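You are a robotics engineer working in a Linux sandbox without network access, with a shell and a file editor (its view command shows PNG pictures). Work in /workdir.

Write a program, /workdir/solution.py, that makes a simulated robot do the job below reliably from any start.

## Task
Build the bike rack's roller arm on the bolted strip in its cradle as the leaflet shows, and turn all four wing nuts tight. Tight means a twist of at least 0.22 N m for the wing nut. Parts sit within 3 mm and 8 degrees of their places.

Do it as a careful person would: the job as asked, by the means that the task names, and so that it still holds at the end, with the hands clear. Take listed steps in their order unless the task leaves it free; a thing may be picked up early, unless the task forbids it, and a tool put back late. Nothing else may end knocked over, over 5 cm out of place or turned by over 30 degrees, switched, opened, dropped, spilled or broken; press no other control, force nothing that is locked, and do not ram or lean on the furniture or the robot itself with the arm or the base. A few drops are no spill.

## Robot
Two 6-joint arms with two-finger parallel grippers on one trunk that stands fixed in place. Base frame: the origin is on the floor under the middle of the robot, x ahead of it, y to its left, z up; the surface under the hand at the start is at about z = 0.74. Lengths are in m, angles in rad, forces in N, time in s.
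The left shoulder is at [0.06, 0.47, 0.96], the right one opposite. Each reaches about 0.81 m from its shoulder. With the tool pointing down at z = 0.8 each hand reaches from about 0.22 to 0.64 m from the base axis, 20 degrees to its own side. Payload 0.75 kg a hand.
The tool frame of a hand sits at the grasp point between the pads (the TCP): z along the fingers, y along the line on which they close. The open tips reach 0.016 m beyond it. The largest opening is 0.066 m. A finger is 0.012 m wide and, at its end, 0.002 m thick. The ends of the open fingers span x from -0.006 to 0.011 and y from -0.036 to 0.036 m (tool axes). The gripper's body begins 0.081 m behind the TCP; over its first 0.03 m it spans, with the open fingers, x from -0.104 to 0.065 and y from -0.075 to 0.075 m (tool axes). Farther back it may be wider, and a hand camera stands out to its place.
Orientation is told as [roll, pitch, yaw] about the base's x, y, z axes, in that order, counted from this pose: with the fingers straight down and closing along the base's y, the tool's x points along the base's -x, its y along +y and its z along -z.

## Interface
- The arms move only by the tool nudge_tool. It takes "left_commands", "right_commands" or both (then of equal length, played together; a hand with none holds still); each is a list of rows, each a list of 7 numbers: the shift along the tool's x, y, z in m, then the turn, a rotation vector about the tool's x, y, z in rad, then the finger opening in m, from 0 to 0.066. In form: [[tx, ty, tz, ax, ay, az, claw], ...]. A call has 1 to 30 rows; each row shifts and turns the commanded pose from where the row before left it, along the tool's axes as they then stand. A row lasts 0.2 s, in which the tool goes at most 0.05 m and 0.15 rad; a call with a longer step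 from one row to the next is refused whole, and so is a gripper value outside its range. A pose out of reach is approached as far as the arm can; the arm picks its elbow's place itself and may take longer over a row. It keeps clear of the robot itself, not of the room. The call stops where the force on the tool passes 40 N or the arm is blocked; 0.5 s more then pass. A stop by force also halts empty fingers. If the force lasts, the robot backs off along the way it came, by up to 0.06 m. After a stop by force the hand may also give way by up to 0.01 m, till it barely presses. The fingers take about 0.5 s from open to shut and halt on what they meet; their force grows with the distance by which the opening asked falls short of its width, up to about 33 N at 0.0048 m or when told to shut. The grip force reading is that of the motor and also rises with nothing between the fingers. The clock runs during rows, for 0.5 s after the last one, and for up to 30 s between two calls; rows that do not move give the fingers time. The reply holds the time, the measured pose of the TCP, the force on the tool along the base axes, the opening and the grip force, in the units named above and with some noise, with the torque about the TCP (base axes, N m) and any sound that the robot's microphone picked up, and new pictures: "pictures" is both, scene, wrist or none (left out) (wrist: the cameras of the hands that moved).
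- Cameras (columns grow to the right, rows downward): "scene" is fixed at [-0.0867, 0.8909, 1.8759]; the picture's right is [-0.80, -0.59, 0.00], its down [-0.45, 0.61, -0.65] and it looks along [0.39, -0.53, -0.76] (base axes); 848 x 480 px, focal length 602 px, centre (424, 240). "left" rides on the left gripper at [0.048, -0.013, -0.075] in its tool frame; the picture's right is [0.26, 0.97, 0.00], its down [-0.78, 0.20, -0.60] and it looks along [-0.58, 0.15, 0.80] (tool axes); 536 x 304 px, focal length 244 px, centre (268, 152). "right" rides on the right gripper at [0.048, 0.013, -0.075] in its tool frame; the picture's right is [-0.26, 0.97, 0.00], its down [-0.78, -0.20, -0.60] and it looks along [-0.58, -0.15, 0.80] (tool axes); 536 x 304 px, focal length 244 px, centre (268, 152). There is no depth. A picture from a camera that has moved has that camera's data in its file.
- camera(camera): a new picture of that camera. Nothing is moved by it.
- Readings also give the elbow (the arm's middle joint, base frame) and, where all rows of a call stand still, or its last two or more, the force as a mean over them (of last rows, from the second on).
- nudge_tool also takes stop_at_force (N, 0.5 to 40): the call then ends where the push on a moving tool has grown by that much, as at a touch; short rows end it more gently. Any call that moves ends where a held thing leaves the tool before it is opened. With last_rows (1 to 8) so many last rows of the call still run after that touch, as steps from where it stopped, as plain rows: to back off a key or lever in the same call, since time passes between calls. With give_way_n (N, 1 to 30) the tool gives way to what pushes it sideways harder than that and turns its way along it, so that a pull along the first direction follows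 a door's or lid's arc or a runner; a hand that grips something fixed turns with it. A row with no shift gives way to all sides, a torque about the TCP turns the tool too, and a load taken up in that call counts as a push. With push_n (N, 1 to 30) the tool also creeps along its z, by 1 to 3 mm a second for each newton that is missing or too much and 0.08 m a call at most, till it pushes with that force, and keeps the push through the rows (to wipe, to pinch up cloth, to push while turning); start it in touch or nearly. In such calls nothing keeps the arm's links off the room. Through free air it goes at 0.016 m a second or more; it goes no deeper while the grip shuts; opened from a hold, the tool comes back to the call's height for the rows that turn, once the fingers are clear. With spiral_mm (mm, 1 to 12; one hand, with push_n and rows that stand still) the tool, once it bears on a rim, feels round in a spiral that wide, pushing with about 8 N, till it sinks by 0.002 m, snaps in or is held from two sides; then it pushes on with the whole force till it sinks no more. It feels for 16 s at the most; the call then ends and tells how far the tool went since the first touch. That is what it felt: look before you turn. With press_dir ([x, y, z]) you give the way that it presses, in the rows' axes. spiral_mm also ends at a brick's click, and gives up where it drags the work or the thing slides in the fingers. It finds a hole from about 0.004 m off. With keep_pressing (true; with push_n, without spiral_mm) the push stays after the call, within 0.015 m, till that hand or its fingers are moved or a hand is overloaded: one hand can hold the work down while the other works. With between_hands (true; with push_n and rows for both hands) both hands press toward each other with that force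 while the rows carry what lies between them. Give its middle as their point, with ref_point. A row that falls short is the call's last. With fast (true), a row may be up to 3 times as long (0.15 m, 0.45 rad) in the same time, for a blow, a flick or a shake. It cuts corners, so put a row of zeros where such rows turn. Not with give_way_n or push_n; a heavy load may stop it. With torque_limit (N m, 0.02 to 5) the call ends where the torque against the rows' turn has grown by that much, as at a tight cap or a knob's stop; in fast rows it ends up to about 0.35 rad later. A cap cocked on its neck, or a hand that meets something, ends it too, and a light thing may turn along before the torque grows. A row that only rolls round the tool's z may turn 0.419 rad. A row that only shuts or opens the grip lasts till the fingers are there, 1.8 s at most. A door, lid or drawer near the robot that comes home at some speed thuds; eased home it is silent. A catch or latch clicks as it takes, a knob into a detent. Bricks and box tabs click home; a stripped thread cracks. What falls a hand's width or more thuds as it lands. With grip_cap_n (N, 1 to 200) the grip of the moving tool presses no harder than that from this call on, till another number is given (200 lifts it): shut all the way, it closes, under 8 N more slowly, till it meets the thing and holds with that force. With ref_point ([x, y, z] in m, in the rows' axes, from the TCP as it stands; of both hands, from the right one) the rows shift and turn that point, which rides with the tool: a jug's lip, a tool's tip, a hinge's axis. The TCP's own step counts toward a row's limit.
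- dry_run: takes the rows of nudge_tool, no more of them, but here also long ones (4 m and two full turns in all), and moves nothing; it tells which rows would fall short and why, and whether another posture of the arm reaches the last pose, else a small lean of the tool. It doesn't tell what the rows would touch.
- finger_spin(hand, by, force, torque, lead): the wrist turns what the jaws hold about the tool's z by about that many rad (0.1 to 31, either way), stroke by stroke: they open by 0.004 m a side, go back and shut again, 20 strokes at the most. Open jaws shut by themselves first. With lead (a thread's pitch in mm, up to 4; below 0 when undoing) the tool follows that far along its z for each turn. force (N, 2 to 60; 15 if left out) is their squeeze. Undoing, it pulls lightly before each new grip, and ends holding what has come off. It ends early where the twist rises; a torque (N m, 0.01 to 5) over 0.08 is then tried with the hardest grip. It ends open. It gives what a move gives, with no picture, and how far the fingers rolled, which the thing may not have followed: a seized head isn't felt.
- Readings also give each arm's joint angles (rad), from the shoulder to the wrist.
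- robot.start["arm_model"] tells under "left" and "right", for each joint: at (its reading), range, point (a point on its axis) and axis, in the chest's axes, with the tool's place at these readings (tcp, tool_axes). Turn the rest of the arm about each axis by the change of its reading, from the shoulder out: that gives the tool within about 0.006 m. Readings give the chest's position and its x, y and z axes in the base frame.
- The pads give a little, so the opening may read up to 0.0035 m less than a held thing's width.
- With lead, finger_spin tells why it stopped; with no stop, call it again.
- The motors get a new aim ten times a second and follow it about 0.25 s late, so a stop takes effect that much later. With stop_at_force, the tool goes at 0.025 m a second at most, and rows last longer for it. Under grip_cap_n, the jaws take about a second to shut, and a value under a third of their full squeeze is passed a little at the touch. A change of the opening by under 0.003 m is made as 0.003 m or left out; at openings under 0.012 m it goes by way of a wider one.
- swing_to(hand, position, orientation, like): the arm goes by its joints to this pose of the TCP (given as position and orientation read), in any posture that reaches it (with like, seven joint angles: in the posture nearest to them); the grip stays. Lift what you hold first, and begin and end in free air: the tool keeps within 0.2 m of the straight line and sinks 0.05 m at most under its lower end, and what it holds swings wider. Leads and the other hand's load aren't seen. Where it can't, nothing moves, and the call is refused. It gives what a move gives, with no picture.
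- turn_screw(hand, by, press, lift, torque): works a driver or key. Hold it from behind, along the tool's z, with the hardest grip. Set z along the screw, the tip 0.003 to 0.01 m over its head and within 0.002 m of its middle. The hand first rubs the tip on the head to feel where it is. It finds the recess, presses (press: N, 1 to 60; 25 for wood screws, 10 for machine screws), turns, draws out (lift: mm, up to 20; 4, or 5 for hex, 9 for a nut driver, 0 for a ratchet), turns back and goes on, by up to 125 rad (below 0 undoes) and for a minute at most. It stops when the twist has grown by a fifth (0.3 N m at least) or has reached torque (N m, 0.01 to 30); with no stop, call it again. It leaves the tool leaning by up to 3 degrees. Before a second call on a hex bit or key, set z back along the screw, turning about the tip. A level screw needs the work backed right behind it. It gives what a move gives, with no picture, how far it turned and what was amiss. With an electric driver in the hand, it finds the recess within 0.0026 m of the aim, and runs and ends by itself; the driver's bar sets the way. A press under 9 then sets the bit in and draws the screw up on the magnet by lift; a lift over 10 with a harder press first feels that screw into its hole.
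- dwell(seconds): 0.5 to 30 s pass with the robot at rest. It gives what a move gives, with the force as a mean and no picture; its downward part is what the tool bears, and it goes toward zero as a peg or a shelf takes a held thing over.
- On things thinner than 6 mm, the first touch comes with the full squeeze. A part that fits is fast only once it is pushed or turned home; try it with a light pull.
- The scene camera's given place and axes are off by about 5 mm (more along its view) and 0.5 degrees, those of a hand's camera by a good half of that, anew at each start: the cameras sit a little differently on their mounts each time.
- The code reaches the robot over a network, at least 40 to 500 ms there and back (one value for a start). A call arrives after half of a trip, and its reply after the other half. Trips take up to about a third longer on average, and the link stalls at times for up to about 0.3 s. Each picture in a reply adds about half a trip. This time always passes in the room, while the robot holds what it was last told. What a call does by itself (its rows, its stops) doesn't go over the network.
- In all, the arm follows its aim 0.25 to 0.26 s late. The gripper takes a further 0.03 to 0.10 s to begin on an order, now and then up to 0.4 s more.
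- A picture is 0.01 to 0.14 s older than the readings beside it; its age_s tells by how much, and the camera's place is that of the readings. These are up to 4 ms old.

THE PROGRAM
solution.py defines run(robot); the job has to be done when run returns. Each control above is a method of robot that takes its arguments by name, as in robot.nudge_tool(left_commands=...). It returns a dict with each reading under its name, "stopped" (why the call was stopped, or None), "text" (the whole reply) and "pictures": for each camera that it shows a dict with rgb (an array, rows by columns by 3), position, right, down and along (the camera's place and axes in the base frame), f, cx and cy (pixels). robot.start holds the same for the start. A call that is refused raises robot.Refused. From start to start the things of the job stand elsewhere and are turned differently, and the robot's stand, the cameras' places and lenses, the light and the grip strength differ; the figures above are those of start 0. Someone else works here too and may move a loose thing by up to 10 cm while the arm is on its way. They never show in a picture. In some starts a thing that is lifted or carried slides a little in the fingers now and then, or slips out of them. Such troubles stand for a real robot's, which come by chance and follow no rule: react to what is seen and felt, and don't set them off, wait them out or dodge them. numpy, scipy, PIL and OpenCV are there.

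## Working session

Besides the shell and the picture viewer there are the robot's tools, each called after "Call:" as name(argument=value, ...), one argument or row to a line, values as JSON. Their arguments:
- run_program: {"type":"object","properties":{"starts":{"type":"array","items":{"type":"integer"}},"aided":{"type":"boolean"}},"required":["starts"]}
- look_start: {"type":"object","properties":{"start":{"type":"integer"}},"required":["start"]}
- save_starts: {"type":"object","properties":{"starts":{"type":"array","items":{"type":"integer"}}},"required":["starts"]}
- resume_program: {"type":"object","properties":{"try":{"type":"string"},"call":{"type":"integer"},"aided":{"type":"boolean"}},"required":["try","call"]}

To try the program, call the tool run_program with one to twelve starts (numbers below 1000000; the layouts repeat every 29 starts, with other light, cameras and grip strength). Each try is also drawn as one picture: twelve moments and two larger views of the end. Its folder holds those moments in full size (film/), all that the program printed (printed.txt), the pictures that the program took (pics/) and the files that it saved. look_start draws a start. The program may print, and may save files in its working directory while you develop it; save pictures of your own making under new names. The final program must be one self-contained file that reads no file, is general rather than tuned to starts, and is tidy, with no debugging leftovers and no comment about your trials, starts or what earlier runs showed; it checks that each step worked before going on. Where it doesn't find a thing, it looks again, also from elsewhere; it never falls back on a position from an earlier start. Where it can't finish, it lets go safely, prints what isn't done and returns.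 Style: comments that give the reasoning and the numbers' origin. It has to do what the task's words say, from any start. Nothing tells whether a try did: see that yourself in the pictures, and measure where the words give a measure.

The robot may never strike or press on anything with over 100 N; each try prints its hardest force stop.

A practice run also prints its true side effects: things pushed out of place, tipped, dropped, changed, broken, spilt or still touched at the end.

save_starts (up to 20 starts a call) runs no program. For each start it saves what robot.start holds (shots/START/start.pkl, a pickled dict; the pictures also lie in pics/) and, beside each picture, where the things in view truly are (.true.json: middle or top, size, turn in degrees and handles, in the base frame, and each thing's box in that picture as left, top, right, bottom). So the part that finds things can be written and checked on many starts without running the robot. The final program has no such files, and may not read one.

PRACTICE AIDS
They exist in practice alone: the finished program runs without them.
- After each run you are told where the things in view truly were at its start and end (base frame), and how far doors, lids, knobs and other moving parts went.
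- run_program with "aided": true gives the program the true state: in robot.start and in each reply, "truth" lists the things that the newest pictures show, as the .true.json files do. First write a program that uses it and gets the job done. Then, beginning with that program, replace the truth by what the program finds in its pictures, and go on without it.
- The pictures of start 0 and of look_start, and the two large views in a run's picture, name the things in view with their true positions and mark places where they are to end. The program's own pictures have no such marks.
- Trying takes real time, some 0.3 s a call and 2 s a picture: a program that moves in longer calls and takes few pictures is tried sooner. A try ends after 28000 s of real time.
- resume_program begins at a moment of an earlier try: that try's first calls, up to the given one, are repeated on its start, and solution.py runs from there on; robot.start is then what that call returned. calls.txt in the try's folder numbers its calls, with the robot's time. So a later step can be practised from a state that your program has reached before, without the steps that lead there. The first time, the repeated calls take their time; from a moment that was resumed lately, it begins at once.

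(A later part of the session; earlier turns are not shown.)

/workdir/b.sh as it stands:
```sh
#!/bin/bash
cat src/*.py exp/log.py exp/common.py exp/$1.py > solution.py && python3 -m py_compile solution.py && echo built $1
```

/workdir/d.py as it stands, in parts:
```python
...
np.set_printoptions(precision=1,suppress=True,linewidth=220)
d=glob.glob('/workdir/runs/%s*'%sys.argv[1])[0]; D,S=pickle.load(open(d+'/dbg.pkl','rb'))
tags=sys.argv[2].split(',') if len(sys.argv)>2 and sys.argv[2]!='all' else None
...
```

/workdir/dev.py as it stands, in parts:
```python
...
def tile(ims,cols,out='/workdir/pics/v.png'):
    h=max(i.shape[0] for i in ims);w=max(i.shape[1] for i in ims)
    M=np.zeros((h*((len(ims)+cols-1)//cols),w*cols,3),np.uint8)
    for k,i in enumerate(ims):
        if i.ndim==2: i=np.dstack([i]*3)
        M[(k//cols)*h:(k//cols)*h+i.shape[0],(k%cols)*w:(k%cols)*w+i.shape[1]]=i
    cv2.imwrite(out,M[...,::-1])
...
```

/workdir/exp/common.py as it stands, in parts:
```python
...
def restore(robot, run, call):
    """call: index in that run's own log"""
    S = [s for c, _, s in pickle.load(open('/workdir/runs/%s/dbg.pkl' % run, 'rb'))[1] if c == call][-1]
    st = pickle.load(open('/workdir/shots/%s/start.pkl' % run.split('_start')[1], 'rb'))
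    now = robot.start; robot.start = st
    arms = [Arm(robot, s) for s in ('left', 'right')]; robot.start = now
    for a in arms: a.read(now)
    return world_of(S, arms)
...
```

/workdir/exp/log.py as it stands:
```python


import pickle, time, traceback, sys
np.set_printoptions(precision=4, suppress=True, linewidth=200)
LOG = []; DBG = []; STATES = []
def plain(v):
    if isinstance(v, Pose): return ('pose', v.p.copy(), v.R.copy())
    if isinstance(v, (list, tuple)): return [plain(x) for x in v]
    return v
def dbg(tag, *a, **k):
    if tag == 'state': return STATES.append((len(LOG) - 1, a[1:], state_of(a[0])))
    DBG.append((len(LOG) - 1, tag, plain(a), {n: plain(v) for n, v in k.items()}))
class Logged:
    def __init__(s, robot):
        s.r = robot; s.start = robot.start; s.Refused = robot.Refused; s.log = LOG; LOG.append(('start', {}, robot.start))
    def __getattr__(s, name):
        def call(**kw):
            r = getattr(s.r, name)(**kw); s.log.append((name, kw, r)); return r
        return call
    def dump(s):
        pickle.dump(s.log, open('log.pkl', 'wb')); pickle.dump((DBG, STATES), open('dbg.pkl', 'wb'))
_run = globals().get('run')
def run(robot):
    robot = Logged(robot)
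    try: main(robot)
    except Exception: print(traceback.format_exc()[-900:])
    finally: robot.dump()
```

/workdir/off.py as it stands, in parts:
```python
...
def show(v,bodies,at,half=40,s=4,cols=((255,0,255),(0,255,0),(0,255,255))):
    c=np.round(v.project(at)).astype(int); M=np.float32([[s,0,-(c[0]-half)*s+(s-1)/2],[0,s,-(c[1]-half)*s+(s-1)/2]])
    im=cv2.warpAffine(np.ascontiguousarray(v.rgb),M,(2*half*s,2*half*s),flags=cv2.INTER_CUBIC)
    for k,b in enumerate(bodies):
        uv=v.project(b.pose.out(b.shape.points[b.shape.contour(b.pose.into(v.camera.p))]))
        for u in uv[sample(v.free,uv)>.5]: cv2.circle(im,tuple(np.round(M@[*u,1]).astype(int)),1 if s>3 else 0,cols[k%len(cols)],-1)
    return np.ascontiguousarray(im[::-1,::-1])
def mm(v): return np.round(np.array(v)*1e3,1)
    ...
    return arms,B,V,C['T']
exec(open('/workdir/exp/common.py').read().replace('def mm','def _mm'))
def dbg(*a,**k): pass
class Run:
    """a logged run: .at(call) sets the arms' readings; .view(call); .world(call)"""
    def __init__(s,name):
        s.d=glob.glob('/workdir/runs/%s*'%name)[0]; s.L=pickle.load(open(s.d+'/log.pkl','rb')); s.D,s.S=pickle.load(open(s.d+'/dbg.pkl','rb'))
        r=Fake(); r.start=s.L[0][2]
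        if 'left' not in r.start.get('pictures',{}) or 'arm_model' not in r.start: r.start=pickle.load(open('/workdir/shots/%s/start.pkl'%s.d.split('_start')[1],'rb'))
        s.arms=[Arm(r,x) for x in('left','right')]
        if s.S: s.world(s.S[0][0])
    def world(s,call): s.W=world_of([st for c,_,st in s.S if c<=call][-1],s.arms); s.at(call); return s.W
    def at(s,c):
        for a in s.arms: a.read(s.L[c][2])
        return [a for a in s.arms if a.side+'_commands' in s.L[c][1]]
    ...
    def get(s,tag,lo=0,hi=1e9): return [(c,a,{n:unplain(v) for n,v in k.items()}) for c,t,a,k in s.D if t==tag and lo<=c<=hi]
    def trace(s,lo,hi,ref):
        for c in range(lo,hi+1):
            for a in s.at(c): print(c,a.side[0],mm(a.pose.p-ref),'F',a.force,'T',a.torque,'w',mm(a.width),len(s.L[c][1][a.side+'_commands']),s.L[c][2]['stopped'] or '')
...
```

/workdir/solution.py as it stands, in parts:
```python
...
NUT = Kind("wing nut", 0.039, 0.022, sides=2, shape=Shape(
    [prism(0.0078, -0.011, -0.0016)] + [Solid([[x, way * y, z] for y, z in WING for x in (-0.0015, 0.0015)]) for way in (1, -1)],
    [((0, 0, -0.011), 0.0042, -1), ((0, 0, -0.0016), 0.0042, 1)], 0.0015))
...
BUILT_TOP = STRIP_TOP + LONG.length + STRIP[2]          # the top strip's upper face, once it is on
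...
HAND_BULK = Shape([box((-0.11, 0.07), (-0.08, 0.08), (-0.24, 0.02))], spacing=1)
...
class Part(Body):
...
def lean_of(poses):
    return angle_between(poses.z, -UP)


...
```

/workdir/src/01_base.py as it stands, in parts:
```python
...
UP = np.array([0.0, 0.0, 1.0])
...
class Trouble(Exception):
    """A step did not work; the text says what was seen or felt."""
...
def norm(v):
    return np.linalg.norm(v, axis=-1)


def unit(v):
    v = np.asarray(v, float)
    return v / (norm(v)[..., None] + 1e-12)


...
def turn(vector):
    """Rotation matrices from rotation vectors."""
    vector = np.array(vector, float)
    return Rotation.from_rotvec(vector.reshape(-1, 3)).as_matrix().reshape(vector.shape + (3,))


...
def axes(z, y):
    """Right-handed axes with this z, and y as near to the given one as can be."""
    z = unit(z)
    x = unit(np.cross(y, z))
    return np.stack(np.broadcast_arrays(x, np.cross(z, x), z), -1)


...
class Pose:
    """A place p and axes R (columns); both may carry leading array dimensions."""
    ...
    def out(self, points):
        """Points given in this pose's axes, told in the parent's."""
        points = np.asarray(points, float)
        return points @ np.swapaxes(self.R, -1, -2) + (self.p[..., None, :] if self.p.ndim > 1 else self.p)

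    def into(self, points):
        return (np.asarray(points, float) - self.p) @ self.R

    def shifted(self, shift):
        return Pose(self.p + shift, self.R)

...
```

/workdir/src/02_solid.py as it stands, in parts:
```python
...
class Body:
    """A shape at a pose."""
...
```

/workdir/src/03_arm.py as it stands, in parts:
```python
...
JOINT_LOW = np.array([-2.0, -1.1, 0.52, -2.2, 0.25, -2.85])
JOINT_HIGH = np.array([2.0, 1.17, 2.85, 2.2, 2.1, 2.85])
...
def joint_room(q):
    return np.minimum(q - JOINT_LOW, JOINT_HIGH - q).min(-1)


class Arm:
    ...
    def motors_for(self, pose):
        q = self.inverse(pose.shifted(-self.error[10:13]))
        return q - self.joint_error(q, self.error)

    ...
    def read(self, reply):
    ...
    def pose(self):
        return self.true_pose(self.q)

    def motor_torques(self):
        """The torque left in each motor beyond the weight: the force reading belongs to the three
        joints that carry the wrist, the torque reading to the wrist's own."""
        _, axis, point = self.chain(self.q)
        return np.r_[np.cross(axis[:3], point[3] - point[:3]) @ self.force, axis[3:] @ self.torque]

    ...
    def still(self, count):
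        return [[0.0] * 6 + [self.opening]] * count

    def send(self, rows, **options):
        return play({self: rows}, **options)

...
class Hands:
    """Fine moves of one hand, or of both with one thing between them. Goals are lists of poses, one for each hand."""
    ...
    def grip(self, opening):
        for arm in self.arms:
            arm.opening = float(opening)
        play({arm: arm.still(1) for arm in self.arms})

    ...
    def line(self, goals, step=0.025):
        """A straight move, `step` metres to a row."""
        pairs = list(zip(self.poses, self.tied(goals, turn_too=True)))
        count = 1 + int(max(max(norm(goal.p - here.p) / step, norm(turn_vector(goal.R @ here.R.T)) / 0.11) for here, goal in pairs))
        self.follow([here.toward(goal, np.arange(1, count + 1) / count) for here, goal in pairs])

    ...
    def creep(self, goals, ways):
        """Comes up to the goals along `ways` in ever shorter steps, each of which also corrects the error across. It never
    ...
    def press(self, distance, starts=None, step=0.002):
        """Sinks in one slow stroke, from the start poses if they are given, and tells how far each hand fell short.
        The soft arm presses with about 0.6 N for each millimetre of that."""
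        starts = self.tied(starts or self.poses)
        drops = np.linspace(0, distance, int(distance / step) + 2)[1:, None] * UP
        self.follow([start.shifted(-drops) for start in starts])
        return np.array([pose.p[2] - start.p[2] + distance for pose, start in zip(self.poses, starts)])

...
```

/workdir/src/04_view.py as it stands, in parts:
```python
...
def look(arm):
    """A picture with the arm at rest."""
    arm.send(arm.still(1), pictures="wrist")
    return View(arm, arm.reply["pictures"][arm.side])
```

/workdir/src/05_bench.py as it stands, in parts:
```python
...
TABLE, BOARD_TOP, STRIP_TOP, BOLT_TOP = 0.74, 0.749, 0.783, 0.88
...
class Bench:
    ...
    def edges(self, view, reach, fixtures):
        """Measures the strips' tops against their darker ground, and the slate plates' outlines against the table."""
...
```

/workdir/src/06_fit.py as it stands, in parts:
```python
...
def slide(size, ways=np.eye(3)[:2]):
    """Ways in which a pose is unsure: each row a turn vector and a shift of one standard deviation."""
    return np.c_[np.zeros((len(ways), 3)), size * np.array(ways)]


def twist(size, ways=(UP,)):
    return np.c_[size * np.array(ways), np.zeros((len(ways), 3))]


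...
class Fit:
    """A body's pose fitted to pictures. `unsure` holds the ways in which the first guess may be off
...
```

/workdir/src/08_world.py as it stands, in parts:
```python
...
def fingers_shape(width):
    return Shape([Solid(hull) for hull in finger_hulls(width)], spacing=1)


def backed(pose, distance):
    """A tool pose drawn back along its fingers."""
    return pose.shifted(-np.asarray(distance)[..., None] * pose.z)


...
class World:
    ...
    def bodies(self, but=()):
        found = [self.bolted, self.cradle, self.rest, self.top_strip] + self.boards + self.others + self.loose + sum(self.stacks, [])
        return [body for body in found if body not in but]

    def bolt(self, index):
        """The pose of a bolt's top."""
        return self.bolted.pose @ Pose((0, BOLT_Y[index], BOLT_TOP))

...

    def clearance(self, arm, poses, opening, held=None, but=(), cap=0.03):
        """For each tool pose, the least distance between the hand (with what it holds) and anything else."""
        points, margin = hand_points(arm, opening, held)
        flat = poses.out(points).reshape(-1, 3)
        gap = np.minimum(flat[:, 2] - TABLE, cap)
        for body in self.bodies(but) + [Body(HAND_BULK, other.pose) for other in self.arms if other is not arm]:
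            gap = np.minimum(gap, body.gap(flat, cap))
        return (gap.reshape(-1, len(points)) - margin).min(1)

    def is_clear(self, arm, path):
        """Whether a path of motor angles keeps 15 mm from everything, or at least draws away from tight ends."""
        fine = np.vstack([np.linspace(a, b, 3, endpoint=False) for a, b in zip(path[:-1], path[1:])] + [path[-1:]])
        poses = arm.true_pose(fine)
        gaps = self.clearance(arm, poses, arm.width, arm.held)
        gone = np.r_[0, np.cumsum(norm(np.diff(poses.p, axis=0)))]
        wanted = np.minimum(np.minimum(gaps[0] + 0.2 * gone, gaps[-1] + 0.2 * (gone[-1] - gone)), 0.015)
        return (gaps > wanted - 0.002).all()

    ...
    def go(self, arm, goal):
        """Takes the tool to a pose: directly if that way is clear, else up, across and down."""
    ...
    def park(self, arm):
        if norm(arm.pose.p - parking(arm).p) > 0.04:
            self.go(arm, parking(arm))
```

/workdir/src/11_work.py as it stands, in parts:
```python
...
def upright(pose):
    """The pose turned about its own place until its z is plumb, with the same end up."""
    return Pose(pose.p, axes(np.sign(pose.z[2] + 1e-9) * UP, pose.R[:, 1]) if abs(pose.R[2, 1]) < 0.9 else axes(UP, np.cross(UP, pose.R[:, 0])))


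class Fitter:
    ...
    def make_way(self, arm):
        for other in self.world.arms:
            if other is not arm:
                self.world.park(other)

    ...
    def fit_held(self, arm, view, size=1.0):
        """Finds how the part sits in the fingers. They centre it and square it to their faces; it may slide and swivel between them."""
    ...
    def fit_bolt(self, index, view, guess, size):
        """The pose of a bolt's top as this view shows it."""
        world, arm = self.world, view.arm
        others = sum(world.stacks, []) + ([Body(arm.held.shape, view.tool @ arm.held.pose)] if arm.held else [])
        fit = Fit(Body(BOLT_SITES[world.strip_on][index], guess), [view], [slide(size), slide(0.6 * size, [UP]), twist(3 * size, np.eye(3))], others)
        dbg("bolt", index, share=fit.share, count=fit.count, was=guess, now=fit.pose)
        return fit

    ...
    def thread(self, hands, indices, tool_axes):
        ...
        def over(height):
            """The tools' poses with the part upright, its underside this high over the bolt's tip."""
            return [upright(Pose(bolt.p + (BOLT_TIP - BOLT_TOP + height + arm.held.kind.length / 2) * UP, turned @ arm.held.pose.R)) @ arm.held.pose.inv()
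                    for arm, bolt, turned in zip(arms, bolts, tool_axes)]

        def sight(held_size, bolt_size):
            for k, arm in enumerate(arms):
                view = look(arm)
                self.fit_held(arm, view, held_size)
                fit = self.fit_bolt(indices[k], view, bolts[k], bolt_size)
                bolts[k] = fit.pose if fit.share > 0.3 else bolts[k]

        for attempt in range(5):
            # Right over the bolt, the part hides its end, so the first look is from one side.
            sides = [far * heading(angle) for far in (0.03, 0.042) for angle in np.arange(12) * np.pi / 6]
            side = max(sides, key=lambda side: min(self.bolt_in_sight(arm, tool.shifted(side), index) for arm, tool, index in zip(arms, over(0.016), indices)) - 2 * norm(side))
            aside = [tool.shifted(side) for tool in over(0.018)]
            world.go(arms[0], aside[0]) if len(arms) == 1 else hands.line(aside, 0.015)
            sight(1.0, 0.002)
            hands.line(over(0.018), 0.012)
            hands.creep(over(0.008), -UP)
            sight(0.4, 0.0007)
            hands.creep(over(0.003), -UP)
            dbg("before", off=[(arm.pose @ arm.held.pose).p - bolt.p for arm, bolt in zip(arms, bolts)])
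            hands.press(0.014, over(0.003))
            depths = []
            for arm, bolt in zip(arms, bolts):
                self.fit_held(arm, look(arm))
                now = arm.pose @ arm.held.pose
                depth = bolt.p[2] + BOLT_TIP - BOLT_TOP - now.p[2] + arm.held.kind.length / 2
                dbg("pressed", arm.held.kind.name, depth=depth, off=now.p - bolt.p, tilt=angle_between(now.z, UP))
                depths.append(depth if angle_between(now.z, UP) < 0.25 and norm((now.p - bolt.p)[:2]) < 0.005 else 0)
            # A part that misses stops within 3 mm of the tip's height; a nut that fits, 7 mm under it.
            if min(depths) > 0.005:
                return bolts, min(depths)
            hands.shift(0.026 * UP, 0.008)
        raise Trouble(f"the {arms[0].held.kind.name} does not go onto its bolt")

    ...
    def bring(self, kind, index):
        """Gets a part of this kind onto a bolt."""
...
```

```bash
cd /workdir; sed -i "s#d=glob.glob('/workdir/runs/%s\*'%sys.argv\[1\])\[0\]#d=sorted(glob.glob('/workdir/runs/%s*'%sys.argv[1]))[0]#" d.py; sed -i "s#s.d=glob.glob('/workdir/runs/%s\*'%name)\[0\]#s.d=sorted(glob.glob('/workdir/runs/%s*'%name))[0]#" off.py
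cat > t38.py <<'EOF'
from off import *
import sys
for name in sys.argv[1:]:
    R=Run(name); print(name)
    P=R.get('pressed'); Bf=R.get('before')
    for c,a,k in P:
        if a[0]=='top strip': continue
        cb,_,kb=[b for b in Bf if b[0]<c][-1]
        R.world(c); arm=R.at(cb)[0]; p0=arm.pose; R.at(c); p1=arm.pose
        H=R.get('held',0,c); h0=[h for h in H if h[0]<=cb][-1][2]['now']; h1=H[-1][2]['now']
        b=R.get('bolt',0,c)[-2:]
        # truth of bolt in the frame of the fit
        print(c,arm.side[0],a[0][:6],'lean %2.0f'%np.degrees(lean_of(p0)),'before',mm(kb['off'][0][:2]),'tool moved',mm((p1@h0).p-(p0@h0).p),'slip',mm((p1@h1).p-(p1@h0).p),'depth',mm(k['depth']),'| 2nd look',mm(b[1][2]['now'].p-b[0][2]['now'].p))
EOF
python3 t38.py 021_start1 021_start17 021_start5
```

```text
021_start1
110 l washer lean  6 before [0.1 0.1] tool moved [ -0.1   0.  -14. ] slip [0.1 0.3 0.3] depth 10.3 | 2nd look [ 0.3  0.1 -0. ]
142 r washer lean  6 before [ 0.1 -1.2] tool moved [ 2.7  1.5 -4.9] slip [-0.2 -0.   0.2] depth 1.6 | 2nd look [ 0.7  0.9 -0.1]
153 r washer lean  6 before [ 0.  -0.7] tool moved [  0.2   1.4 -10.7] slip [-0.1 -0.1  0.7] depth 8.5 | 2nd look [ 0.3 -0.4 -0.2]
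187 r short  lean 12 before [ 0.5 -0.3] tool moved [ -0.3   0.2 -14.5] slip [-0.  0. -0.] depth 10.8 | 2nd look [-0.2 -0.  -0. ]
218 l roller lean  1 before [-0.8  2.7] tool moved [ 1.3 -2.5 -9.9] slip [ 0.4 -0.4 -0.9] depth 10.8 | 2nd look [ 0.3 -0.5 -0. ]
252 r roller lean  1 before [-0.4 -0.1] tool moved [ 0.5  0.7 -8.2] slip [-0.   0.  -0.1] depth 8.5 | 2nd look [-0.6 -0.4 -0. ]
286 r pulley lean 15 before [-0.8  1.5] tool moved [  0.9  -2.  -11.6] slip [ 0.  -0.   0.1] depth 9.2 | 2nd look [0.  0.5 0.2]
317 l washer lean  2 before [-2.1 -1.2] tool moved [  3.    0.5 -12.6] slip [-0.4  0.4  0.1] depth 8.9 | 2nd look [ 0.4 -0.1 -0.2]
346 r washer lean  7 before [0.3 0.5] tool moved [  0.2  -0.6 -14.6] slip [ 0.4  0.2 -1.3] depth 12.8 | 2nd look [ 0.9  0.2 -0.1]
375 l short  lean 30 before [-0.3  0.2] tool moved [-0.2 -0.3 -9.5] slip [ 0.   0.1 -0. ] depth 9.4 | 2nd look [-0.2  0.5  0. ]
407 l long s lean 22 before [-0.3  1. ] tool moved [ -0.8  -0.3 -15. ] slip [-0. -0. -0.] depth 12.5 | 2nd look [-0.1 -0.4 -0. ]
021_start17
85 l washer lean  5 before [-0.7 -0.3] tool moved [  2.4   1.2 -11.7] slip [ 0.  -0.  -0.5] depth 8.4 | 2nd look [-0.1  0.2 -0. ]
116 r washer lean  4 before [-0.6 -0.6] tool moved [  2.1   0.9 -11.1] slip [ 0.1 -0.1 -0.3] depth 7.9 | 2nd look [ 0.1 -0.3 -0.1]
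149 l short  lean 21 before [-1.3  0.3] tool moved [  3.5  -0.2 -13. ] slip [-0.1 -0.  -0. ] depth 9.7 | 2nd look [ 0.1 -0.  -0.1]
185 l roller lean  0 before [ 0.4 -1. ] tool moved [ -1.3   0.7 -16.6] slip [-0.   0.1 -0.1] depth 12.6 | 2nd look [-0.1 -0.1 -0. ]
218 r roller lean 15 before [-0.5 -1.5] tool moved [  2.    1.8 -11.8] slip [-0.1 -0.  -0.2] depth 11.7 | 2nd look [-0.1  0.  -0. ]
253 r pulley lean 43 before [-1.2  1.2] tool moved [ 5.  -1.5 -3.2] slip [-0.  -0.1  0.1] depth 0.1 | 2nd look [0.6 1.2 0.4]
262 r pulley lean 43 before [ 1.  -2.2] tool moved [ 2.6  2.9 -3.5] slip [ 0. -0. -0.] depth -0.5 | 2nd look [0.1 0.7 0.2]
273 r pulley lean 44 before [-0.1 -0.8] tool moved [  2.2   0.5 -10.8] slip [ 0.   0.  -0.1] depth 9.6 | 2nd look [0.1 0.7 0.2]
303 l washer lean  5 before [-1.8  0.7] tool moved [ 2.7  0.2 -8.3] slip [ 0.1  0.2 -0.8] depth 8.8 | 2nd look [-0.6 -0.2 -0. ]
346 r washer lean  9 before [0.7 0.2] tool moved [  1.4   0.4 -10.8] slip [-0.2  0.1 -0.7] depth 8.9 | 2nd look [-0.5  0.9 -0.1]
379 r short  lean 44 before [ 0.3 -0.8] tool moved [ 0.2  0.4 -6.6] slip [-0.  -0.2  0.5] depth 5.4 | 2nd look [0.4 0.6 0.1]
433 l long s lean 59 before [0.4 1.6] tool moved [  0.3  -2.2 -10. ] slip [-0.  0. -0.] depth 8.4 | 2nd look [ 0.1  0.3 -0. ]
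021_start5
88 l washer lean  1 before [-1.  -0.5] tool moved [  1.3   0.4 -11.4] slip [0.  0.4 1.1] depth 8.5 | 2nd look [-0.3 -0.3 -0.1]
119 r washer lean  7 before [ 0.2 -0.3] tool moved [ -0.8   0.7 -14.5] slip [ 0.  -0.3  0.5] depth 10.2 | 2nd look [ 0.1 -0.2 -0. ]
151 r short  lean  2 before [-1.9  1.4] tool moved [  2.2  -0.9 -14.7] slip [ 0. -0. -0.] depth 11.6 | 2nd look [-0.3  0.2 -0.1]
194 l roller lean  1 before [-0.7  0.2] tool moved [  1.3  -1.1 -15. ] slip [-0.  0. -0.] depth 11.3 | 2nd look [-0.2  0.  -0. ]
226 r roller lean  1 before [-0.5 -0.5] tool moved [  1.1   0.8 -14.5] slip [ 0. -0. -0.] depth 12.0 | 2nd look [ 0.4 -0.2 -0. ]
261 r pulley lean  1 before [0.2 0.7] tool moved [ 4.5  0.6 -1.7] slip [-0.  0.  0.] depth 0.5 | 2nd look [ 0.4  0.  -0.1]
271 r pulley lean  1 before [-0.5  0.3] tool moved [  0.3  -0.9 -17.9] slip [ 0.1 -0.1  0. ] depth 13.5 | 2nd look [ 0.5  0.  -0.1]
302 l washer lean  6 before [1.4 0.5] tool moved [ -1.6   0.4 -13.3] slip [-0.1 -0.1 -0.5] depth 11.9 | 2nd look [-0.1 -0.  -0.1]
329 r washer lean  7 before [-0.1  2. ] tool moved [  0.1  -2.5 -13.6] slip [ 0.1 -0.2 -1. ] depth 10.5 | 2nd look [-0.5 -0.4 -0.1]
```

```bash
cd /workdir; python3 - <<'EOF'
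p='src/08_world.py'; s=open(p).read()
s=s.replace('''        for body in self.bodies(but) + [Body(HAND_BULK, other.pose) for other in self.arms if other is not arm]:
            gap''','''        for body in self.bodies(but) + list(also):
            gap''')
s=s.replace("def clearance(self, arm, poses, opening, held=None, but=(), cap=0.03):","def clearance(self, arm, poses, opening, held=None, but=(), also=(), cap=0.03):")
s=s.replace("gaps = self.clearance(arm, poses, arm.width, arm.held)","gaps = self.clearance(arm, poses, arm.width, arm.held, also=[Body(HAND_BULK, other.pose) for other in self.arms if other is not arm])")
open(p,'w').write(s)
p='src/11_work.py'; s=open(p).read()
s=s.replace('''            hands.creep(over(0.003), -UP)
            dbg("before", off=[(arm.pose @ arm.held.pose).p - bolt.p for arm, bolt in zip(arms, bolts)])
            hands.press(0.014, over(0.003))
''','''            hands.creep(over(0.003), -UP)
            dbg("before", off=[(arm.pose @ arm.held.pose).p - bolt.p for arm, bolt in zip(arms, bolts)])
            hands.press(0.014, [tool.shifted(lead) for tool, lead in zip(over(0.003), leads)])
''')
s=s.replace('''        for attempt in range(5):
            # Right over''','''        # As it begins to sink, the arm drifts ahead by a millimetre or so. The aim allows for that, and more after a miss.
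        leads = np.tile([-0.0006, 0, 0], (len(arms), 1))
        for attempt in range(6):
            # Right over''')
s=s.replace('''            for arm, bolt in zip(arms, bolts):
                self.fit_held(arm, look(arm))
''','''            for arm, bolt, lead in zip(arms, bolts, leads):
                self.fit_held(arm, look(arm))
''')
s=s.replace('''< 0.005 else 0)
''','''< 0.005 else 0)
                lead[:2] = np.clip(lead - 0.2 * (now.p - bolt.p), -0.002, 0.002)[:2]
''')
open(p,'w').write(s)
EOF
cat > src/13_nuts.py <<'EOF'


# ---------------------------------------------------------------- turning the wing nuts

# The fingers stand to both sides of the hub like a fork, and push the wings round with their edges. Nothing is
# squeezed, so the hand may lean and be off the bolt's axis by some millimetres.
FORK = 0.027
SLACK = 0.5             # from its middle position, the fork turns this far before it meets the wings
PITCH = 0.00125
LIFT = 0.028            # this far back, the fingertips are clear of the wings
NUT_FOOT = np.array([0, 0, -NUT.length / 2])


def fork_axis(world, index):
    """The arm that reaches a nut with the least lean, and the direction of its fingers."""
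    point = world.bolt(index).p + 0.02 * UP
    for lean in np.arange(0, 0.7, 0.02):
        for arm in sorted(world.arms, key=lambda arm: norm(arm.shoulder - point)):
            z = turn(lean * np.cross(unit((point - arm.shoulder) * [1, 1, 0]), UP)) @ -UP
            if joint_room((arm.motors_for(backed(Pose(point, axes(z, [0, 1, 0])), [0, LIFT]))) * [1, 1, 1, 1, 1, 0]).min() > 0.02:
                return arm, z
    raise Trouble("a bolt is out of reach")


def fork_pose(arm, nut, z):
    """The tool's pose astride a nut, with the wrist wound back as far as it goes."""
    # The lower fingertip stays 3 mm over the nut's foot, and the tool's axis meets the nut's half way up the wings.
    tips = max(0.006, 0.003 + 0.018 * norm(z[:2]))
    place = nut.pose.out(NUT_FOOT) + 0.013 * UP + ((0.013 - tips) / -z[2] - 0.016) * z
    tools = Pose(place, axes(z, np.outer([1, -1], np.cross(z, nut.pose.R[:, 1]))))
    spin = arm.motors_for(tools)[:, 5]
    return tools[np.where(spin > JOINT_LOW[5], spin, np.inf).argmin()]


def spin_rows(arm, angle, step):
    count = int(abs(angle) / step) + 1
    return [[0, 0, 0, 0, 0, angle / count, arm.opening]] * count


class NutFitter(StripFitter):
    def see_nut(self, arm, index):
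        """Looks at the nut on a bolt, and tells the gap between it and the top strip."""
        world, view, nut = self.world, look(arm), self.world.stacks[index][-1]
        gap = nut.gap_under
        site = self.fit_bolt(index, view, world.bolt(index).shifted((nut.pose.p - world.bolt(index).p) * [1, 1, 0]), 0.002)
        guess = Pose(site.pose.p + (BUILT_TOP + gap + NUT.length / 2 - BOLT_TOP) * UP, upright(nut.pose).R)
        fit = Fit(Part(NUT, guess), [view], [slide(0.0004), slide(0.001, [UP]), twist(0.2), twist(0.03, np.eye(3)[:2])], [world.bolted])
        seen = gap + fit.pose.p[2] - guess.p[2]
        dbg("nut", index, share=fit.share, count=fit.count, was=guess, now=fit.pose, height=[gap, seen])
        if fit.share < 0.3:
            raise Trouble("the wing nut is not to be seen on its bolt")
        nut.pose = fit.pose
        return seen

    def astride(self, arm, z, index):
        """Sets the fork on a nut."""
        hands, nut = Hands(arm), self.world.stacks[index][-1]
        above = backed(fork_pose(arm, nut, z), LIFT)
        if norm(above.p - arm.pose.p) < 0.008:
            arm.send(spin_rows(arm, arm.motors_for(above)[5] - arm.q[5], 0.4))
        else:
            self.world.go(arm, above)
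        seen = self.see_nut(arm, index)
        tool = fork_pose(arm, nut, z)
        arm.send(spin_rows(arm, arm.motors_for(tool)[5] - arm.q[5], 0.4)) if abs(arm.motors_for(tool)[5] - arm.q[5]) > 0.3 else None
        hands.line([backed(tool, 0.008)], 0.01)
        hands.line([tool], 0.004)
        dbg("astride", off=tool.into(arm.pose.p), spin=arm.q[5])
        return seen

    def stroke(self, arm, index, step, limit):
        """Turns the fork to the wrist's end. Tells whether the nut held it up."""
        nut, start = self.world.stacks[index][-1], arm.q[5]
        stopped = arm.send(spin_rows(arm, JOINT_HIGH[5] - start, step), may_stop=True, torque_limit=limit)
        dbg("stroke", spin=[start, arm.q[5]], torque=arm.motor_torques()[5], stopped=(stopped or "")[:60])
        turned = max(arm.q[5] - start - SLACK, 0)
        nut.pose = nut.pose.turned(-turned * UP).shifted(-turned / (2 * np.pi) * PITCH * UP)
        nut.gap_under = max(nut.gap_under - turned / (2 * np.pi) * PITCH, 0)
        return bool(stopped)

    def withdraw(self, arm):
        arm.send(spin_rows(arm, -SLACK, 0.25))
        Hands(arm).line([backed(arm.pose, LIFT)], 0.012)
EOF
cat > exp/e15.py <<'EOF'
def main(robot):
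    world=restore(robot,'021_start1',-1); F=NutFitter(world)
    for i in (0,1,2,3):
        dbg('state',world,'nut',i)
        F.bring(NUT,i)
    for a in world.arms: world.park(a)
    dbg('state',world,'placed')
EOF
python3 - <<'EOF'
p='/workdir/exp/common.py'; s=open(p).read()
s=s.replace("if c == call][-1]","if c == call or call < 0][-1]")
open(p,'w').write(s)
EOF
./b.sh e15; python3 d.py 021_start1 state; tail -2 runs/021_start1/calls.txt | cut -c1-150; python3 d.py 021_start17 state;  tail -1 runs/021_start17/calls.txt | cut -c1-150
```

```text
built e15
[(66, ('washer', 0)), (119, ('washer', 3)), (162, ('short spacer', 2)), (196, ('roller', 0)), (228, ('roller', 3)), (262, ('pulley', 2)), (294, ('washer', 0)), (323, ('washer', 3)), (351, ('short spacer', 2)), (382, ('long spacer', 1)), (417, ('stacked',)), (461, ('strip',))]
460 696.4 s nudge_tool
461 699.9 s nudge_tool
[(66, ('washer', 0)), (94, ('washer', 3)), (125, ('short spacer', 2)), (158, ('roller', 0)), (195, ('roller', 3)), (228, ('pulley', 2)), (281, ('washer', 0)), (309, ('washer', 3)), (352, ('short spacer', 2)), (386, ('long spacer', 1)), (443, ('stacked',)), (490, ('strip',))]
490 744.9 s nudge_tool
```

Call:
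resume_program(
  try="021_start1",
  call=461,
  aided=true,
)

```text
start 1: the program ran to its end; ended at 1150 s after 219 calls; force stops 0; side effects: arm nut1 is still touched; picture: runs/022_start1/film.png
truly, at the start (base frame, m): top strip middle [0.573, -0.003, 0.768], turned -86.0 degrees; rack roller middle [0.393, 0.307, 0.77], turned 65.0 degrees; nylon washer middle [0.41, 0.387, 0.759], turned -90.0 degrees; nylon washer middle [0.41, 0.453, 0.759], turned -90.0 degrees; short spacer middle [0.454, 0.391, 0.763], turned 0.0 degrees; rack roller middle [0.471, -0.396, 0.779], turned -73.0 degrees; nylon washer middle [0.422, -0.338, 0.759], turned -86.0 degrees; nylon washer middle [0.427, -0.404, 0.759], turned -86.0 degrees; short spacer middle [0.491, -0.333, 0.763], turned -86.0 degrees; rope pulley middle [0.554, -0.398, 0.756], turned 74.0 degrees; long spacer middle [0.459, 0.469, 0.784], turned -11.0 degrees; wing nut middle [0.346, 0.476, 0.757], turned -63.0 degrees; wing nut middle [0.309, 0.348, 0.75], turned -8.0 degrees; wing nut middle [0.359, -0.291, 0.747], turned 180.0 degrees; wing nut middle [0.357, -0.409, 0.76], turned -176.0 degrees; bolted strip middle [0.47, 0.03, 0.823], turned -90.0 degrees
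truly, at the end (base frame, m): top strip middle [0.47, 0.03, 0.861], turned -90.0 degrees; rack roller middle [0.471, 0.271, 0.818], turned 74.0 degrees; short spacer middle [0.47, -0.04, 0.797], turned 157.0 degrees; rope pulley middle [0.471, -0.04, 0.818], turned -180.0 degrees; wing nut middle [0.47, -0.04, 0.887], turned -90.0 degrees; wing nut middle [0.311, 0.126, 0.786], turned -6.0 degrees; wing nut middle [0.47, 0.03, 0.887], turned -170.0 degrees; wing nut middle [0.471, 0.271, 0.887], turned 90.0 degrees; bolted strip middle [0.47, 0.03, 0.823], turned -90.0 degrees; arm cradle middle [0.47, 0.03, 0.76], turned -90.0 degrees; strip rest middle [0.573, -0.003, 0.75], turned -86.0 degrees; left peg board middle [0.446, 0.421, 0.751], turned -90.0 degrees; right peg board middle [0.463, -0.368, 0.752], turned -86.0 degrees
Traceback (most recent call last):
  File "solution.py", line 2180, in run
    try: main(robot)
         ~~~~^^^^^^^
  File "solution.py", line 2211, in main
    F.bring(NUT,i)
    ~~~~~~~^^^^^^^
  File "solution.py", line 1957, in bring
    self.put_down(move.arm, move.stop)
    ~~~~~~~~~~~~~^^^^^^^^^^^^^^^^^^^^^
  File "solution.py", line 1927, in put_down
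    self.fit_held(arm, look(arm))
    ~~~~~~~~~~~~~^^^^^^^^^^^^^^^^
  File "solution.py", line 1814, in fit_held
    return self.fit_held(arm, view, 2.5)
           ~~~~~~~~~~~~~^^^^^^^^^^^^^^^^
  File "solution.py", line 1816, in fit_held
    raise Trouble(f"the {held.kind.name} is not to be seen in the fingers")
<run_path>.Trouble: the wing nut is not to be seen in the fingers
```

```bash
cd /workdir; python3 d.py 022 all | cut -c1-190
```

```text
0 move wing nut 0 right cost=1.20 at=[0.360 -0.408 0.760]t0 stop=[0.312 -0.019 0.751]t0 tool=[0.360 -0.402 0.771]t180
3 recognise wing nut scores=0.60 0.57 shares=0.70 0.70 now=[4.4 -0.4 0.1][-0 1 -0] [4.4 -0.6 0.8][-0 1 -0]
8 at grasp off=[0.2 -0.6 -0.3] tool=[0.364 -0.403 0.771]t180
9 closed width=[37.8] expected=[39.0]
15 held wing nut share=0.59 count=102 now=[-0.3 -0.2 -0.2][-0 -1 0]
23 recognise wing nut scores=0.50 0.47 shares=0.56 0.56 now=[-0.9 0.0 -0.0][1 1 0] [-0.6 -0.2 -1.4][7 -0 3]
23 move wing nut 0 left cost=0.20 at=[0.310 -0.020 0.751]t0 stop=None tool=[0.313 -0.020 0.762]t180
27 recognise wing nut scores=0.52 0.47 shares=0.62 0.60 now=[-0.2 1.4 -0.1][-1 0 -0] [-0.8 1.4 1.5][-3 -0 -2]
31 at grasp off=[0.8 1.9 -0.5] tool=[0.313 -0.019 0.762]t180
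32 closed width=[37.8] expected=[39.0]
38 held wing nut share=0.64 count=105 now=[0.1 -0.0 0.8][0 -0 0]
38 bolt 0 share=0.79 count=94 now=[0.3 0.9 -0.6][0 0 -0]
42 held wing nut share=0.61 count=105 now=[0.1 0.0 -0.1][0 1 0]
42 bolt 0 share=0.67 count=85 now=[0.9 0.3 -0.2][0 0 -0]
43 before off=[-0.6 1.4 15.9]
45 held wing nut share=0.57 count=106 now=[-0.3 -0.1 0.4][-0 1 -1]
45 pressed wing nut depth=[5.8] off=[0.1 -0.3 8.2] tilt=0.01
49 seat wing nut share=0.56 count=139 now=[-0.5 -0.4 0.5][-0 0 0]
49 move wing nut 1 right cost=2.18 at=[0.363 -0.290 0.747]t111 stop=[0.362 -0.019 0.753]t14 tool=[0.363 -0.276 0.753]t136
55 recognise wing nut scores=0.85 0.85 shares=0.85 0.88 now=[-0.3 -0.5 0.1][-4 -1 0] [-0.4 -0.4 0.2][-6 -3 1]
62 at grasp off=[-0.6 -0.2 -1.9] tool=[0.362 -0.276 0.753]t132
63 closed width=[37.9] expected=[39.0]
69 held wing nut share=0.80 count=66 now=[0.9 -0.1 -2.0][-1 -4 -1]
78 recognise wing nut scores=0.35 0.32 shares=0.66 0.66 now=[-0.2 -1.9 -0.5][1 -0 2] [-0.2 -0.8 -1.0][1 -1 -1]
78 move wing nut 1 left cost=0.28 at=[0.361 -0.022 0.751]t0 stop=None tool=[0.361 -0.017 0.764]t165
84 recognise wing nut scores=0.55 0.57 shares=0.63 0.66 now=[0.4 2.2 -0.1][-2 -1 -1] [-0.5 3.1 -2.0][3 1 -0]
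89 at grasp off=[3.0 -0.8 -1.0] tool=[0.360 -0.013 0.764]t165
90 closed width=[37.8] expected=[39.0]
96 held wing nut share=0.66 count=105 now=[-1.2 -0.2 2.1][0 -0 -0]
96 bolt 1 share=0.77 count=91 now=[0.2 0.8 -1.9][-0 -0 -0]
99 held wing nut share=0.65 count=104 now=[0.2 0.5 -0.5][-1 0 0]
99 bolt 1 share=0.69 count=58 now=[-0.0 0.1 -0.2][0 -0 0]
102 before off=[-1.2 -0.0 15.3]
104 held wing nut share=0.64 count=86 now=[-0.6 0.3 -1.2][-1 -11 1]
104 pressed wing nut depth=[3.7] off=[-0.3 -0.5 10.3] tilt=0.18
107 held wing nut share=0.60 count=88 now=[-1.0 0.0 1.8][1 -0 -3]
107 bolt 1 share=0.85 count=74 now=[0.4 -0.5 -0.9][0 0 0]
112 held wing nut share=0.64 count=87 now=[0.1 0.1 -0.1][-2 -0 3]
112 bolt 1 share=0.81 count=71 now=[-0.5 -0.7 -0.1][-0 0 0]
113 before off=[-0.2 0.4 18.3]
115 held wing nut share=0.77 count=91 now=[-1.6 -0.0 1.1][1 -4 -1]
115 pressed wing nut depth=[2.1] off=[2.0 -2.2 11.9] tilt=0.05
118 held wing nut share=0.77 count=91 now=[-0.6 0.0 1.0][-0 -1 -0]
118 bolt 1 share=0.74 count=122 now=[0.5 -0.1 -0.3][0 -0 0]
122 held wing nut share=0.78 count=90 now=[-0.2 -0.0 0.3][-0 -0 0]
122 bolt 1 share=0.79 count=93 now=[-0.2 -0.5 -0.0][-0 0 0]
124 before off=[-0.1 -0.8 15.9]
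126 held wing nut share=0.68 count=90 now=[-0.3 0.0 -0.2][-1 -2 0]
126 pressed wing nut depth=[3.7] off=[-1.0 -1.9 10.3] tilt=0.02
129 held wing nut share=0.71 count=85 now=[-0.3 0.0 0.2][-1 -2 -0]
129 bolt 1 share=0.74 count=120 now=[0.6 0.2 -0.1][0 0 -0]
133 held wing nut share=0.70 count=86 now=[-0.1 -0.0 0.2][-0 -0 -1]
133 bolt 1 share=0.79 count=96 now=[-0.7 -0.5 0.0][-0 0 0]
134 before off=[-0.9 -1.7 17.1]
136 held wing nut share=0.67 count=85 now=[-0.2 0.0 0.3][-1 0 0]
136 pressed wing nut depth=[5.2] off=[0.7 0.4 8.8] tilt=0.02
140 seat wing nut share=0.62 count=105 now=[0.1 -0.2 0.2][-0 -0 3]
140 move wing nut 2 left cost=3.10 at=[0.345 0.477 0.757]t90 stop=[0.361 0.181 0.748]t90 tool=[0.352 0.478 0.767]t180
145 recognise wing nut scores=0.58 0.50 shares=0.58 0.64 now=[1.6 -2.8 -0.3][9 6 1] [2.4 -3.4 -3.9][13 8 1]
145 move wing nut 2 left cost=2.36 at=[0.347 0.475 0.757]t90 stop=[0.362 -0.069 0.753]t26 tool=[0.340 0.468 0.770]t167
148 recognise wing nut scores=0.74 0.74 shares=0.74 0.77 now=[-0.3 0.3 -0.3][2 1 -0] [-0.3 0.3 -0.9][5 2 -1]
154 at grasp off=[0.7 0.2 0.9] tool=[0.340 0.467 0.772]t162
155 closed width=[37.9] expected=[39.0]
161 held wing nut share=0.71 count=101 now=[-0.7 -0.3 0.8][3 1 -0]
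170 recognise wing nut scores=0.32 0.13 shares=0.69 0.25 now=[0.6 2.7 -0.8][-1 0 2] [4.6 -2.8 -1.7][25 88 76]
170 move wing nut 2 right cost=0.38 at=[0.363 -0.062 0.751]t0 stop=None tool=[0.362 -0.069 0.761]t165
176 recognise wing nut scores=0.69 0.64 shares=0.69 0.71 now=[0.1 -3.2 -0.1][-2 2 2] [-0.0 -3.3 -2.1][-4 -4 -178]
181 at grasp off=[-0.0 0.5 0.5] tool=[0.363 -0.072 0.761]t165
182 closed width=[37.8] expected=[39.0]
189 held wing nut share=0.63 count=105 now=[0.7 -0.2 3.1][-0 3 -0]
189 bolt 2 share=0.82 count=131 now=[0.5 0.0 -2.4][-0 -0 -0]
193 held wing nut share=0.57 count=105 now=[-0.3 -0.1 0.3][-0 -0 -0]
193 bolt 2 share=0.67 count=94 now=[-0.9 -0.2 -0.4][-0 0 0]
195 before off=[-0.2 -0.9 14.9]
197 held wing nut share=0.59 count=105 now=[-0.6 -0.1 1.3][-1 -0 0]
197 pressed wing nut depth=[6.6] off=[0.7 0.2 7.4] tilt=0.00
201 seat wing nut share=0.54 count=136 now=[0.3 -0.2 0.1][-0 -0 0]
201 move wing nut 3 left cost=3.43 at=[0.309 0.348 0.747]t142 stop=[0.312 0.131 0.749]t142 tool=[0.315 0.352 0.765]t180
206 recognise wing nut scores=0.46 0.42 shares=0.65 0.63 now=[0.8 0.7 0.1][-2 -2 -2] [1.1 0.7 -0.8][-2 -3 -3]
212 at grasp off=[-0.3 0.9 1.0] tool=[0.315 0.353 0.766]t177
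213 closed width=[9.5] expected=[16.0]
219 held wing nut share=0.18 count=68 now=[-6.4 0.0 -2.9][0 -3 -1]
219 held wing nut share=0.21 count=74 now=[-5.4 -0.0 -2.5][-0 -12 -12]
```

```bash
cd /workdir; cat > t39.py <<'EOF'
from off import *
R=Run('022'); R.world(201)
c,a,k=R.get('recognise',206,206)[0]; v=R.view(206); P=k['now'][0]; tool=R.get('at grasp',212,212)[0][2]['tool']
im=[show(v,[],P.p,50,4),show(v,[Part(NUT,P),Body(fingers_shape(0.016),tool)],P.p,50,4)]
v=R.view(219); k=R.get('held',219,219)[0][2]; H=v.tool@k['was']
im.append(show(v,[Part(NUT,H)],H.p,67,3)[:400,:400])
cv2.imwrite('pics/v.png',np.hstack(im)[...,::-1])
print([t for t in R.view(206).truth if t['name']=='wing nut']); print(P.R, tool.R, mm(P.into(tool.out([0.003,0,0.016]))))
R.trace(210,215,P.p)
EOF
python3 t39.py | cut -c1-420
```

```text
[{'name': 'wing nut', 'centre': [0.47, -0.04, 0.887], 'size': [0.039, 0.016, 0.022], 'yaw': -90.0, 'tilt': 0, 'foot_top_z': [0.876, 0.898]}, {'name': 'wing nut', 'centre': [0.309, 0.347, 0.749], 'size': [0.039, 0.016, 0.022], 'yaw': -8.0, 'tilt': 139, 'foot_top_z': [0.736, 0.763]}, {'name': 'wing nut', 'centre': [0.47, 0.03, 0.887], 'size': [0.039, 0.016, 0.022], 'yaw': -170.0, 'tilt': 0, 'foot_top_z': [0.876, 0.898]
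[[ 0.1455  0.987  -0.0679]
 [ 0.7616 -0.1556 -0.6291]
 [-0.6315  0.0399 -0.7743]] [[-0.9869  0.1566  0.038 ]
 [ 0.1555  0.9873 -0.0323]
 [-0.0426 -0.026  -0.9988]] [ 1.6  2.  -4.2]
210 l [ 4.2  3.5 21.4] F [-1.7  0.8  4. ] T [ 0.16  0.19 -0.04] w 27.9 1 
211 l [ 4.6  4.8 17.8] F [-4.9  3.1  5.8] T [0.12 0.27 0.06] w 27.9 1 
212 l [ 5.3  4.5 17.5] F [-6.4  5.  16.5] T [0.31 0.37 0.12] w 28.1 2 
213 l [ 7.2  4.3 17.4] F [-5.8  4.1 14.3] T [ 0.26  0.34 -0.01] w 9.5 1 
214 l [10.2  1.9 32.6] F [ 1.1 -0.3 -7.8] T [-0.12 -0.21  0.08] w 9.5 3 
215 l [ 8.7  1.7 62. ] F [-0.4 -0.3 -6.7] T [-0.14 -0.19  0.01] w 9.5 2 
```

View /workdir/pics/v.png

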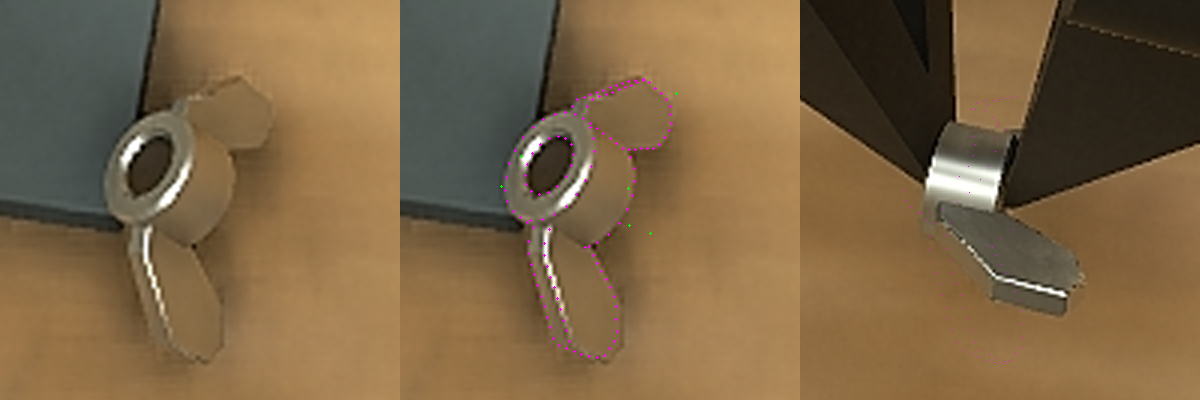

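```bash
cd /workdir; head -2 runs/022_start1/calls.txt; tail -1 runs/022_start1/calls.txt; python3 d.py 022 state
cat > exp/e16.py <<'EOF'
def true_nut(robot,b):
    for n,k,r in robot.log[::-1]:
        c=[t for t in r.get('truth',[]) if t['name']=='wing nut' and norm((t['centre']-b)[:2])<.02]
        if c: return c[0]
def main(robot):
    world=restore(robot,'022_start1',201); F=NutFitter(world)
    i=0; arm,z=fork_axis(world,i); F.make_way(arm); Hands(arm).grip(FORK); nut=world.stacks[i][-1]; nut.gap_under=.007
    for k in range(16):
        seen=F.astride(arm,z,i); t=true_nut(robot,nut.pose.p); dbg('true',height=t['centre'][2]-.88,yaw=t['yaw'],tilt=t['tilt'])
        dbg('state',world,'astride',k)
        if F.stroke(arm,i,.4 if nut.gap_under>.0025 else .05,.12): break
        F.withdraw(arm)
    arm.send(arm.still(2)); dbg('step',spin=arm.q[5]*100,torque=arm.motor_torques()[5])
    dbg('state',world,'stopped')
    for k in range(40):
        arm.send(spin_rows(arm,.03,.04)+arm.still(2)); dbg('step',spin=arm.q[5]*100,torque=arm.motor_torques()[5],F=arm.force,width=arm.width,text=' '.join(l for l in arm.reply['text'].split('\n') if 'sound' in l or 'crack' in l)[:80])
        if 'crack' in arm.reply['text']: break
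EOF
./b.sh e16
```

```text
1 2.4 s nudge_tool
2 5.3 s nudge_tool
680 1150.0 s nudge_tool
[(0, ('nut', 0)), (49, ('nut', 1)), (140, ('nut', 2)), (201, ('nut', 3))]
built e16
```

Call:
resume_program(
  try="022_start1",
  call=662,
  aided=true,
)

```text
start 1: the program ran to its end; ended at 1427 s after 145 calls; force stops 1, the hardest at 40 N; side effects: arm nut0 on the floor; arm nut3 is still touched; picture: runs/023_start1/film.png
truly, at the start (base frame, m): top strip middle [0.573, -0.003, 0.768], turned -86.0 degrees; rack roller middle [0.393, 0.307, 0.77], turned 65.0 degrees; nylon washer middle [0.41, 0.387, 0.759], turned -90.0 degrees; nylon washer middle [0.41, 0.453, 0.759], turned -90.0 degrees; short spacer middle [0.454, 0.391, 0.763], turned 0.0 degrees; rack roller middle [0.471, -0.396, 0.779], turned -73.0 degrees; nylon washer middle [0.422, -0.338, 0.759], turned -86.0 degrees; nylon washer middle [0.427, -0.404, 0.759], turned -86.0 degrees; short spacer middle [0.491, -0.333, 0.763], turned -86.0 degrees; rope pulley middle [0.554, -0.398, 0.756], turned 74.0 degrees; long spacer middle [0.459, 0.469, 0.784], turned -11.0 degrees; wing nut middle [0.346, 0.476, 0.757], turned -63.0 degrees; wing nut middle [0.309, 0.348, 0.75], turned -8.0 degrees; wing nut middle [0.359, -0.291, 0.747], turned 180.0 degrees; wing nut middle [0.357, -0.409, 0.76], turned -176.0 degrees; bolted strip middle [0.47, 0.03, 0.823], turned -90.0 degrees
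truly, at the end (base frame, m): top strip middle [0.469, 0.032, 0.862], turned -91.0 degrees; rack roller middle [0.473, 0.272, 0.818], turned 73.0 degrees; wing nut middle [0.309, 0.347, 0.749], turned -8.0 degrees; wing nut middle [0.333, 0.053, 0.748], turned -143.0 degrees; wing nut middle [0.473, 0.272, 0.879], turned 152.0 degrees; left peg board middle [0.445, 0.42, 0.751], turned -90.0 degrees; bolted strip middle [0.469, 0.031, 0.823], turned -91.0 degrees; arm cradle middle [0.469, 0.031, 0.76], turned -91.0 degrees; strip rest middle [0.573, -0.003, 0.75], turned -86.0 degrees; right peg board middle [0.463, -0.368, 0.752], turned -86.0 degrees; leaflet middle [0.787, 0.022, 0.873], turned -103.0 degrees
Traceback (most recent call last):
  File "solution.py", line 2180, in run
    try: main(robot)
         ~~~~^^^^^^^
  File "solution.py", line 2222, in main
    arm.send(spin_rows(arm,.03,.04)+arm.still(2)); dbg('step',spin=arm.q[5]*100,torque=arm.motor_torques()[5],F=arm.force,width=arm.width,text=' '.join(l for l in arm.reply['text'].split('\n') if 'sound' in l or 'crack' in l)[:80])
    ~~~~~~~~^^^^^^^^^^^^^^^^^^^^^^^^^^^^^^^^^^^^^
  File "solution.py", line 381, in send
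    return play({self: rows}, **options)
  File "solution.py", line 407, in play
    raise Trouble(f"a move was stopped: {reply['stopped']}")
<run_path>.Trouble: a move was stopped: stopped in row 3 (left hand): the arm was blocked (hand on something outside); the commanded pose is now the measured one
```

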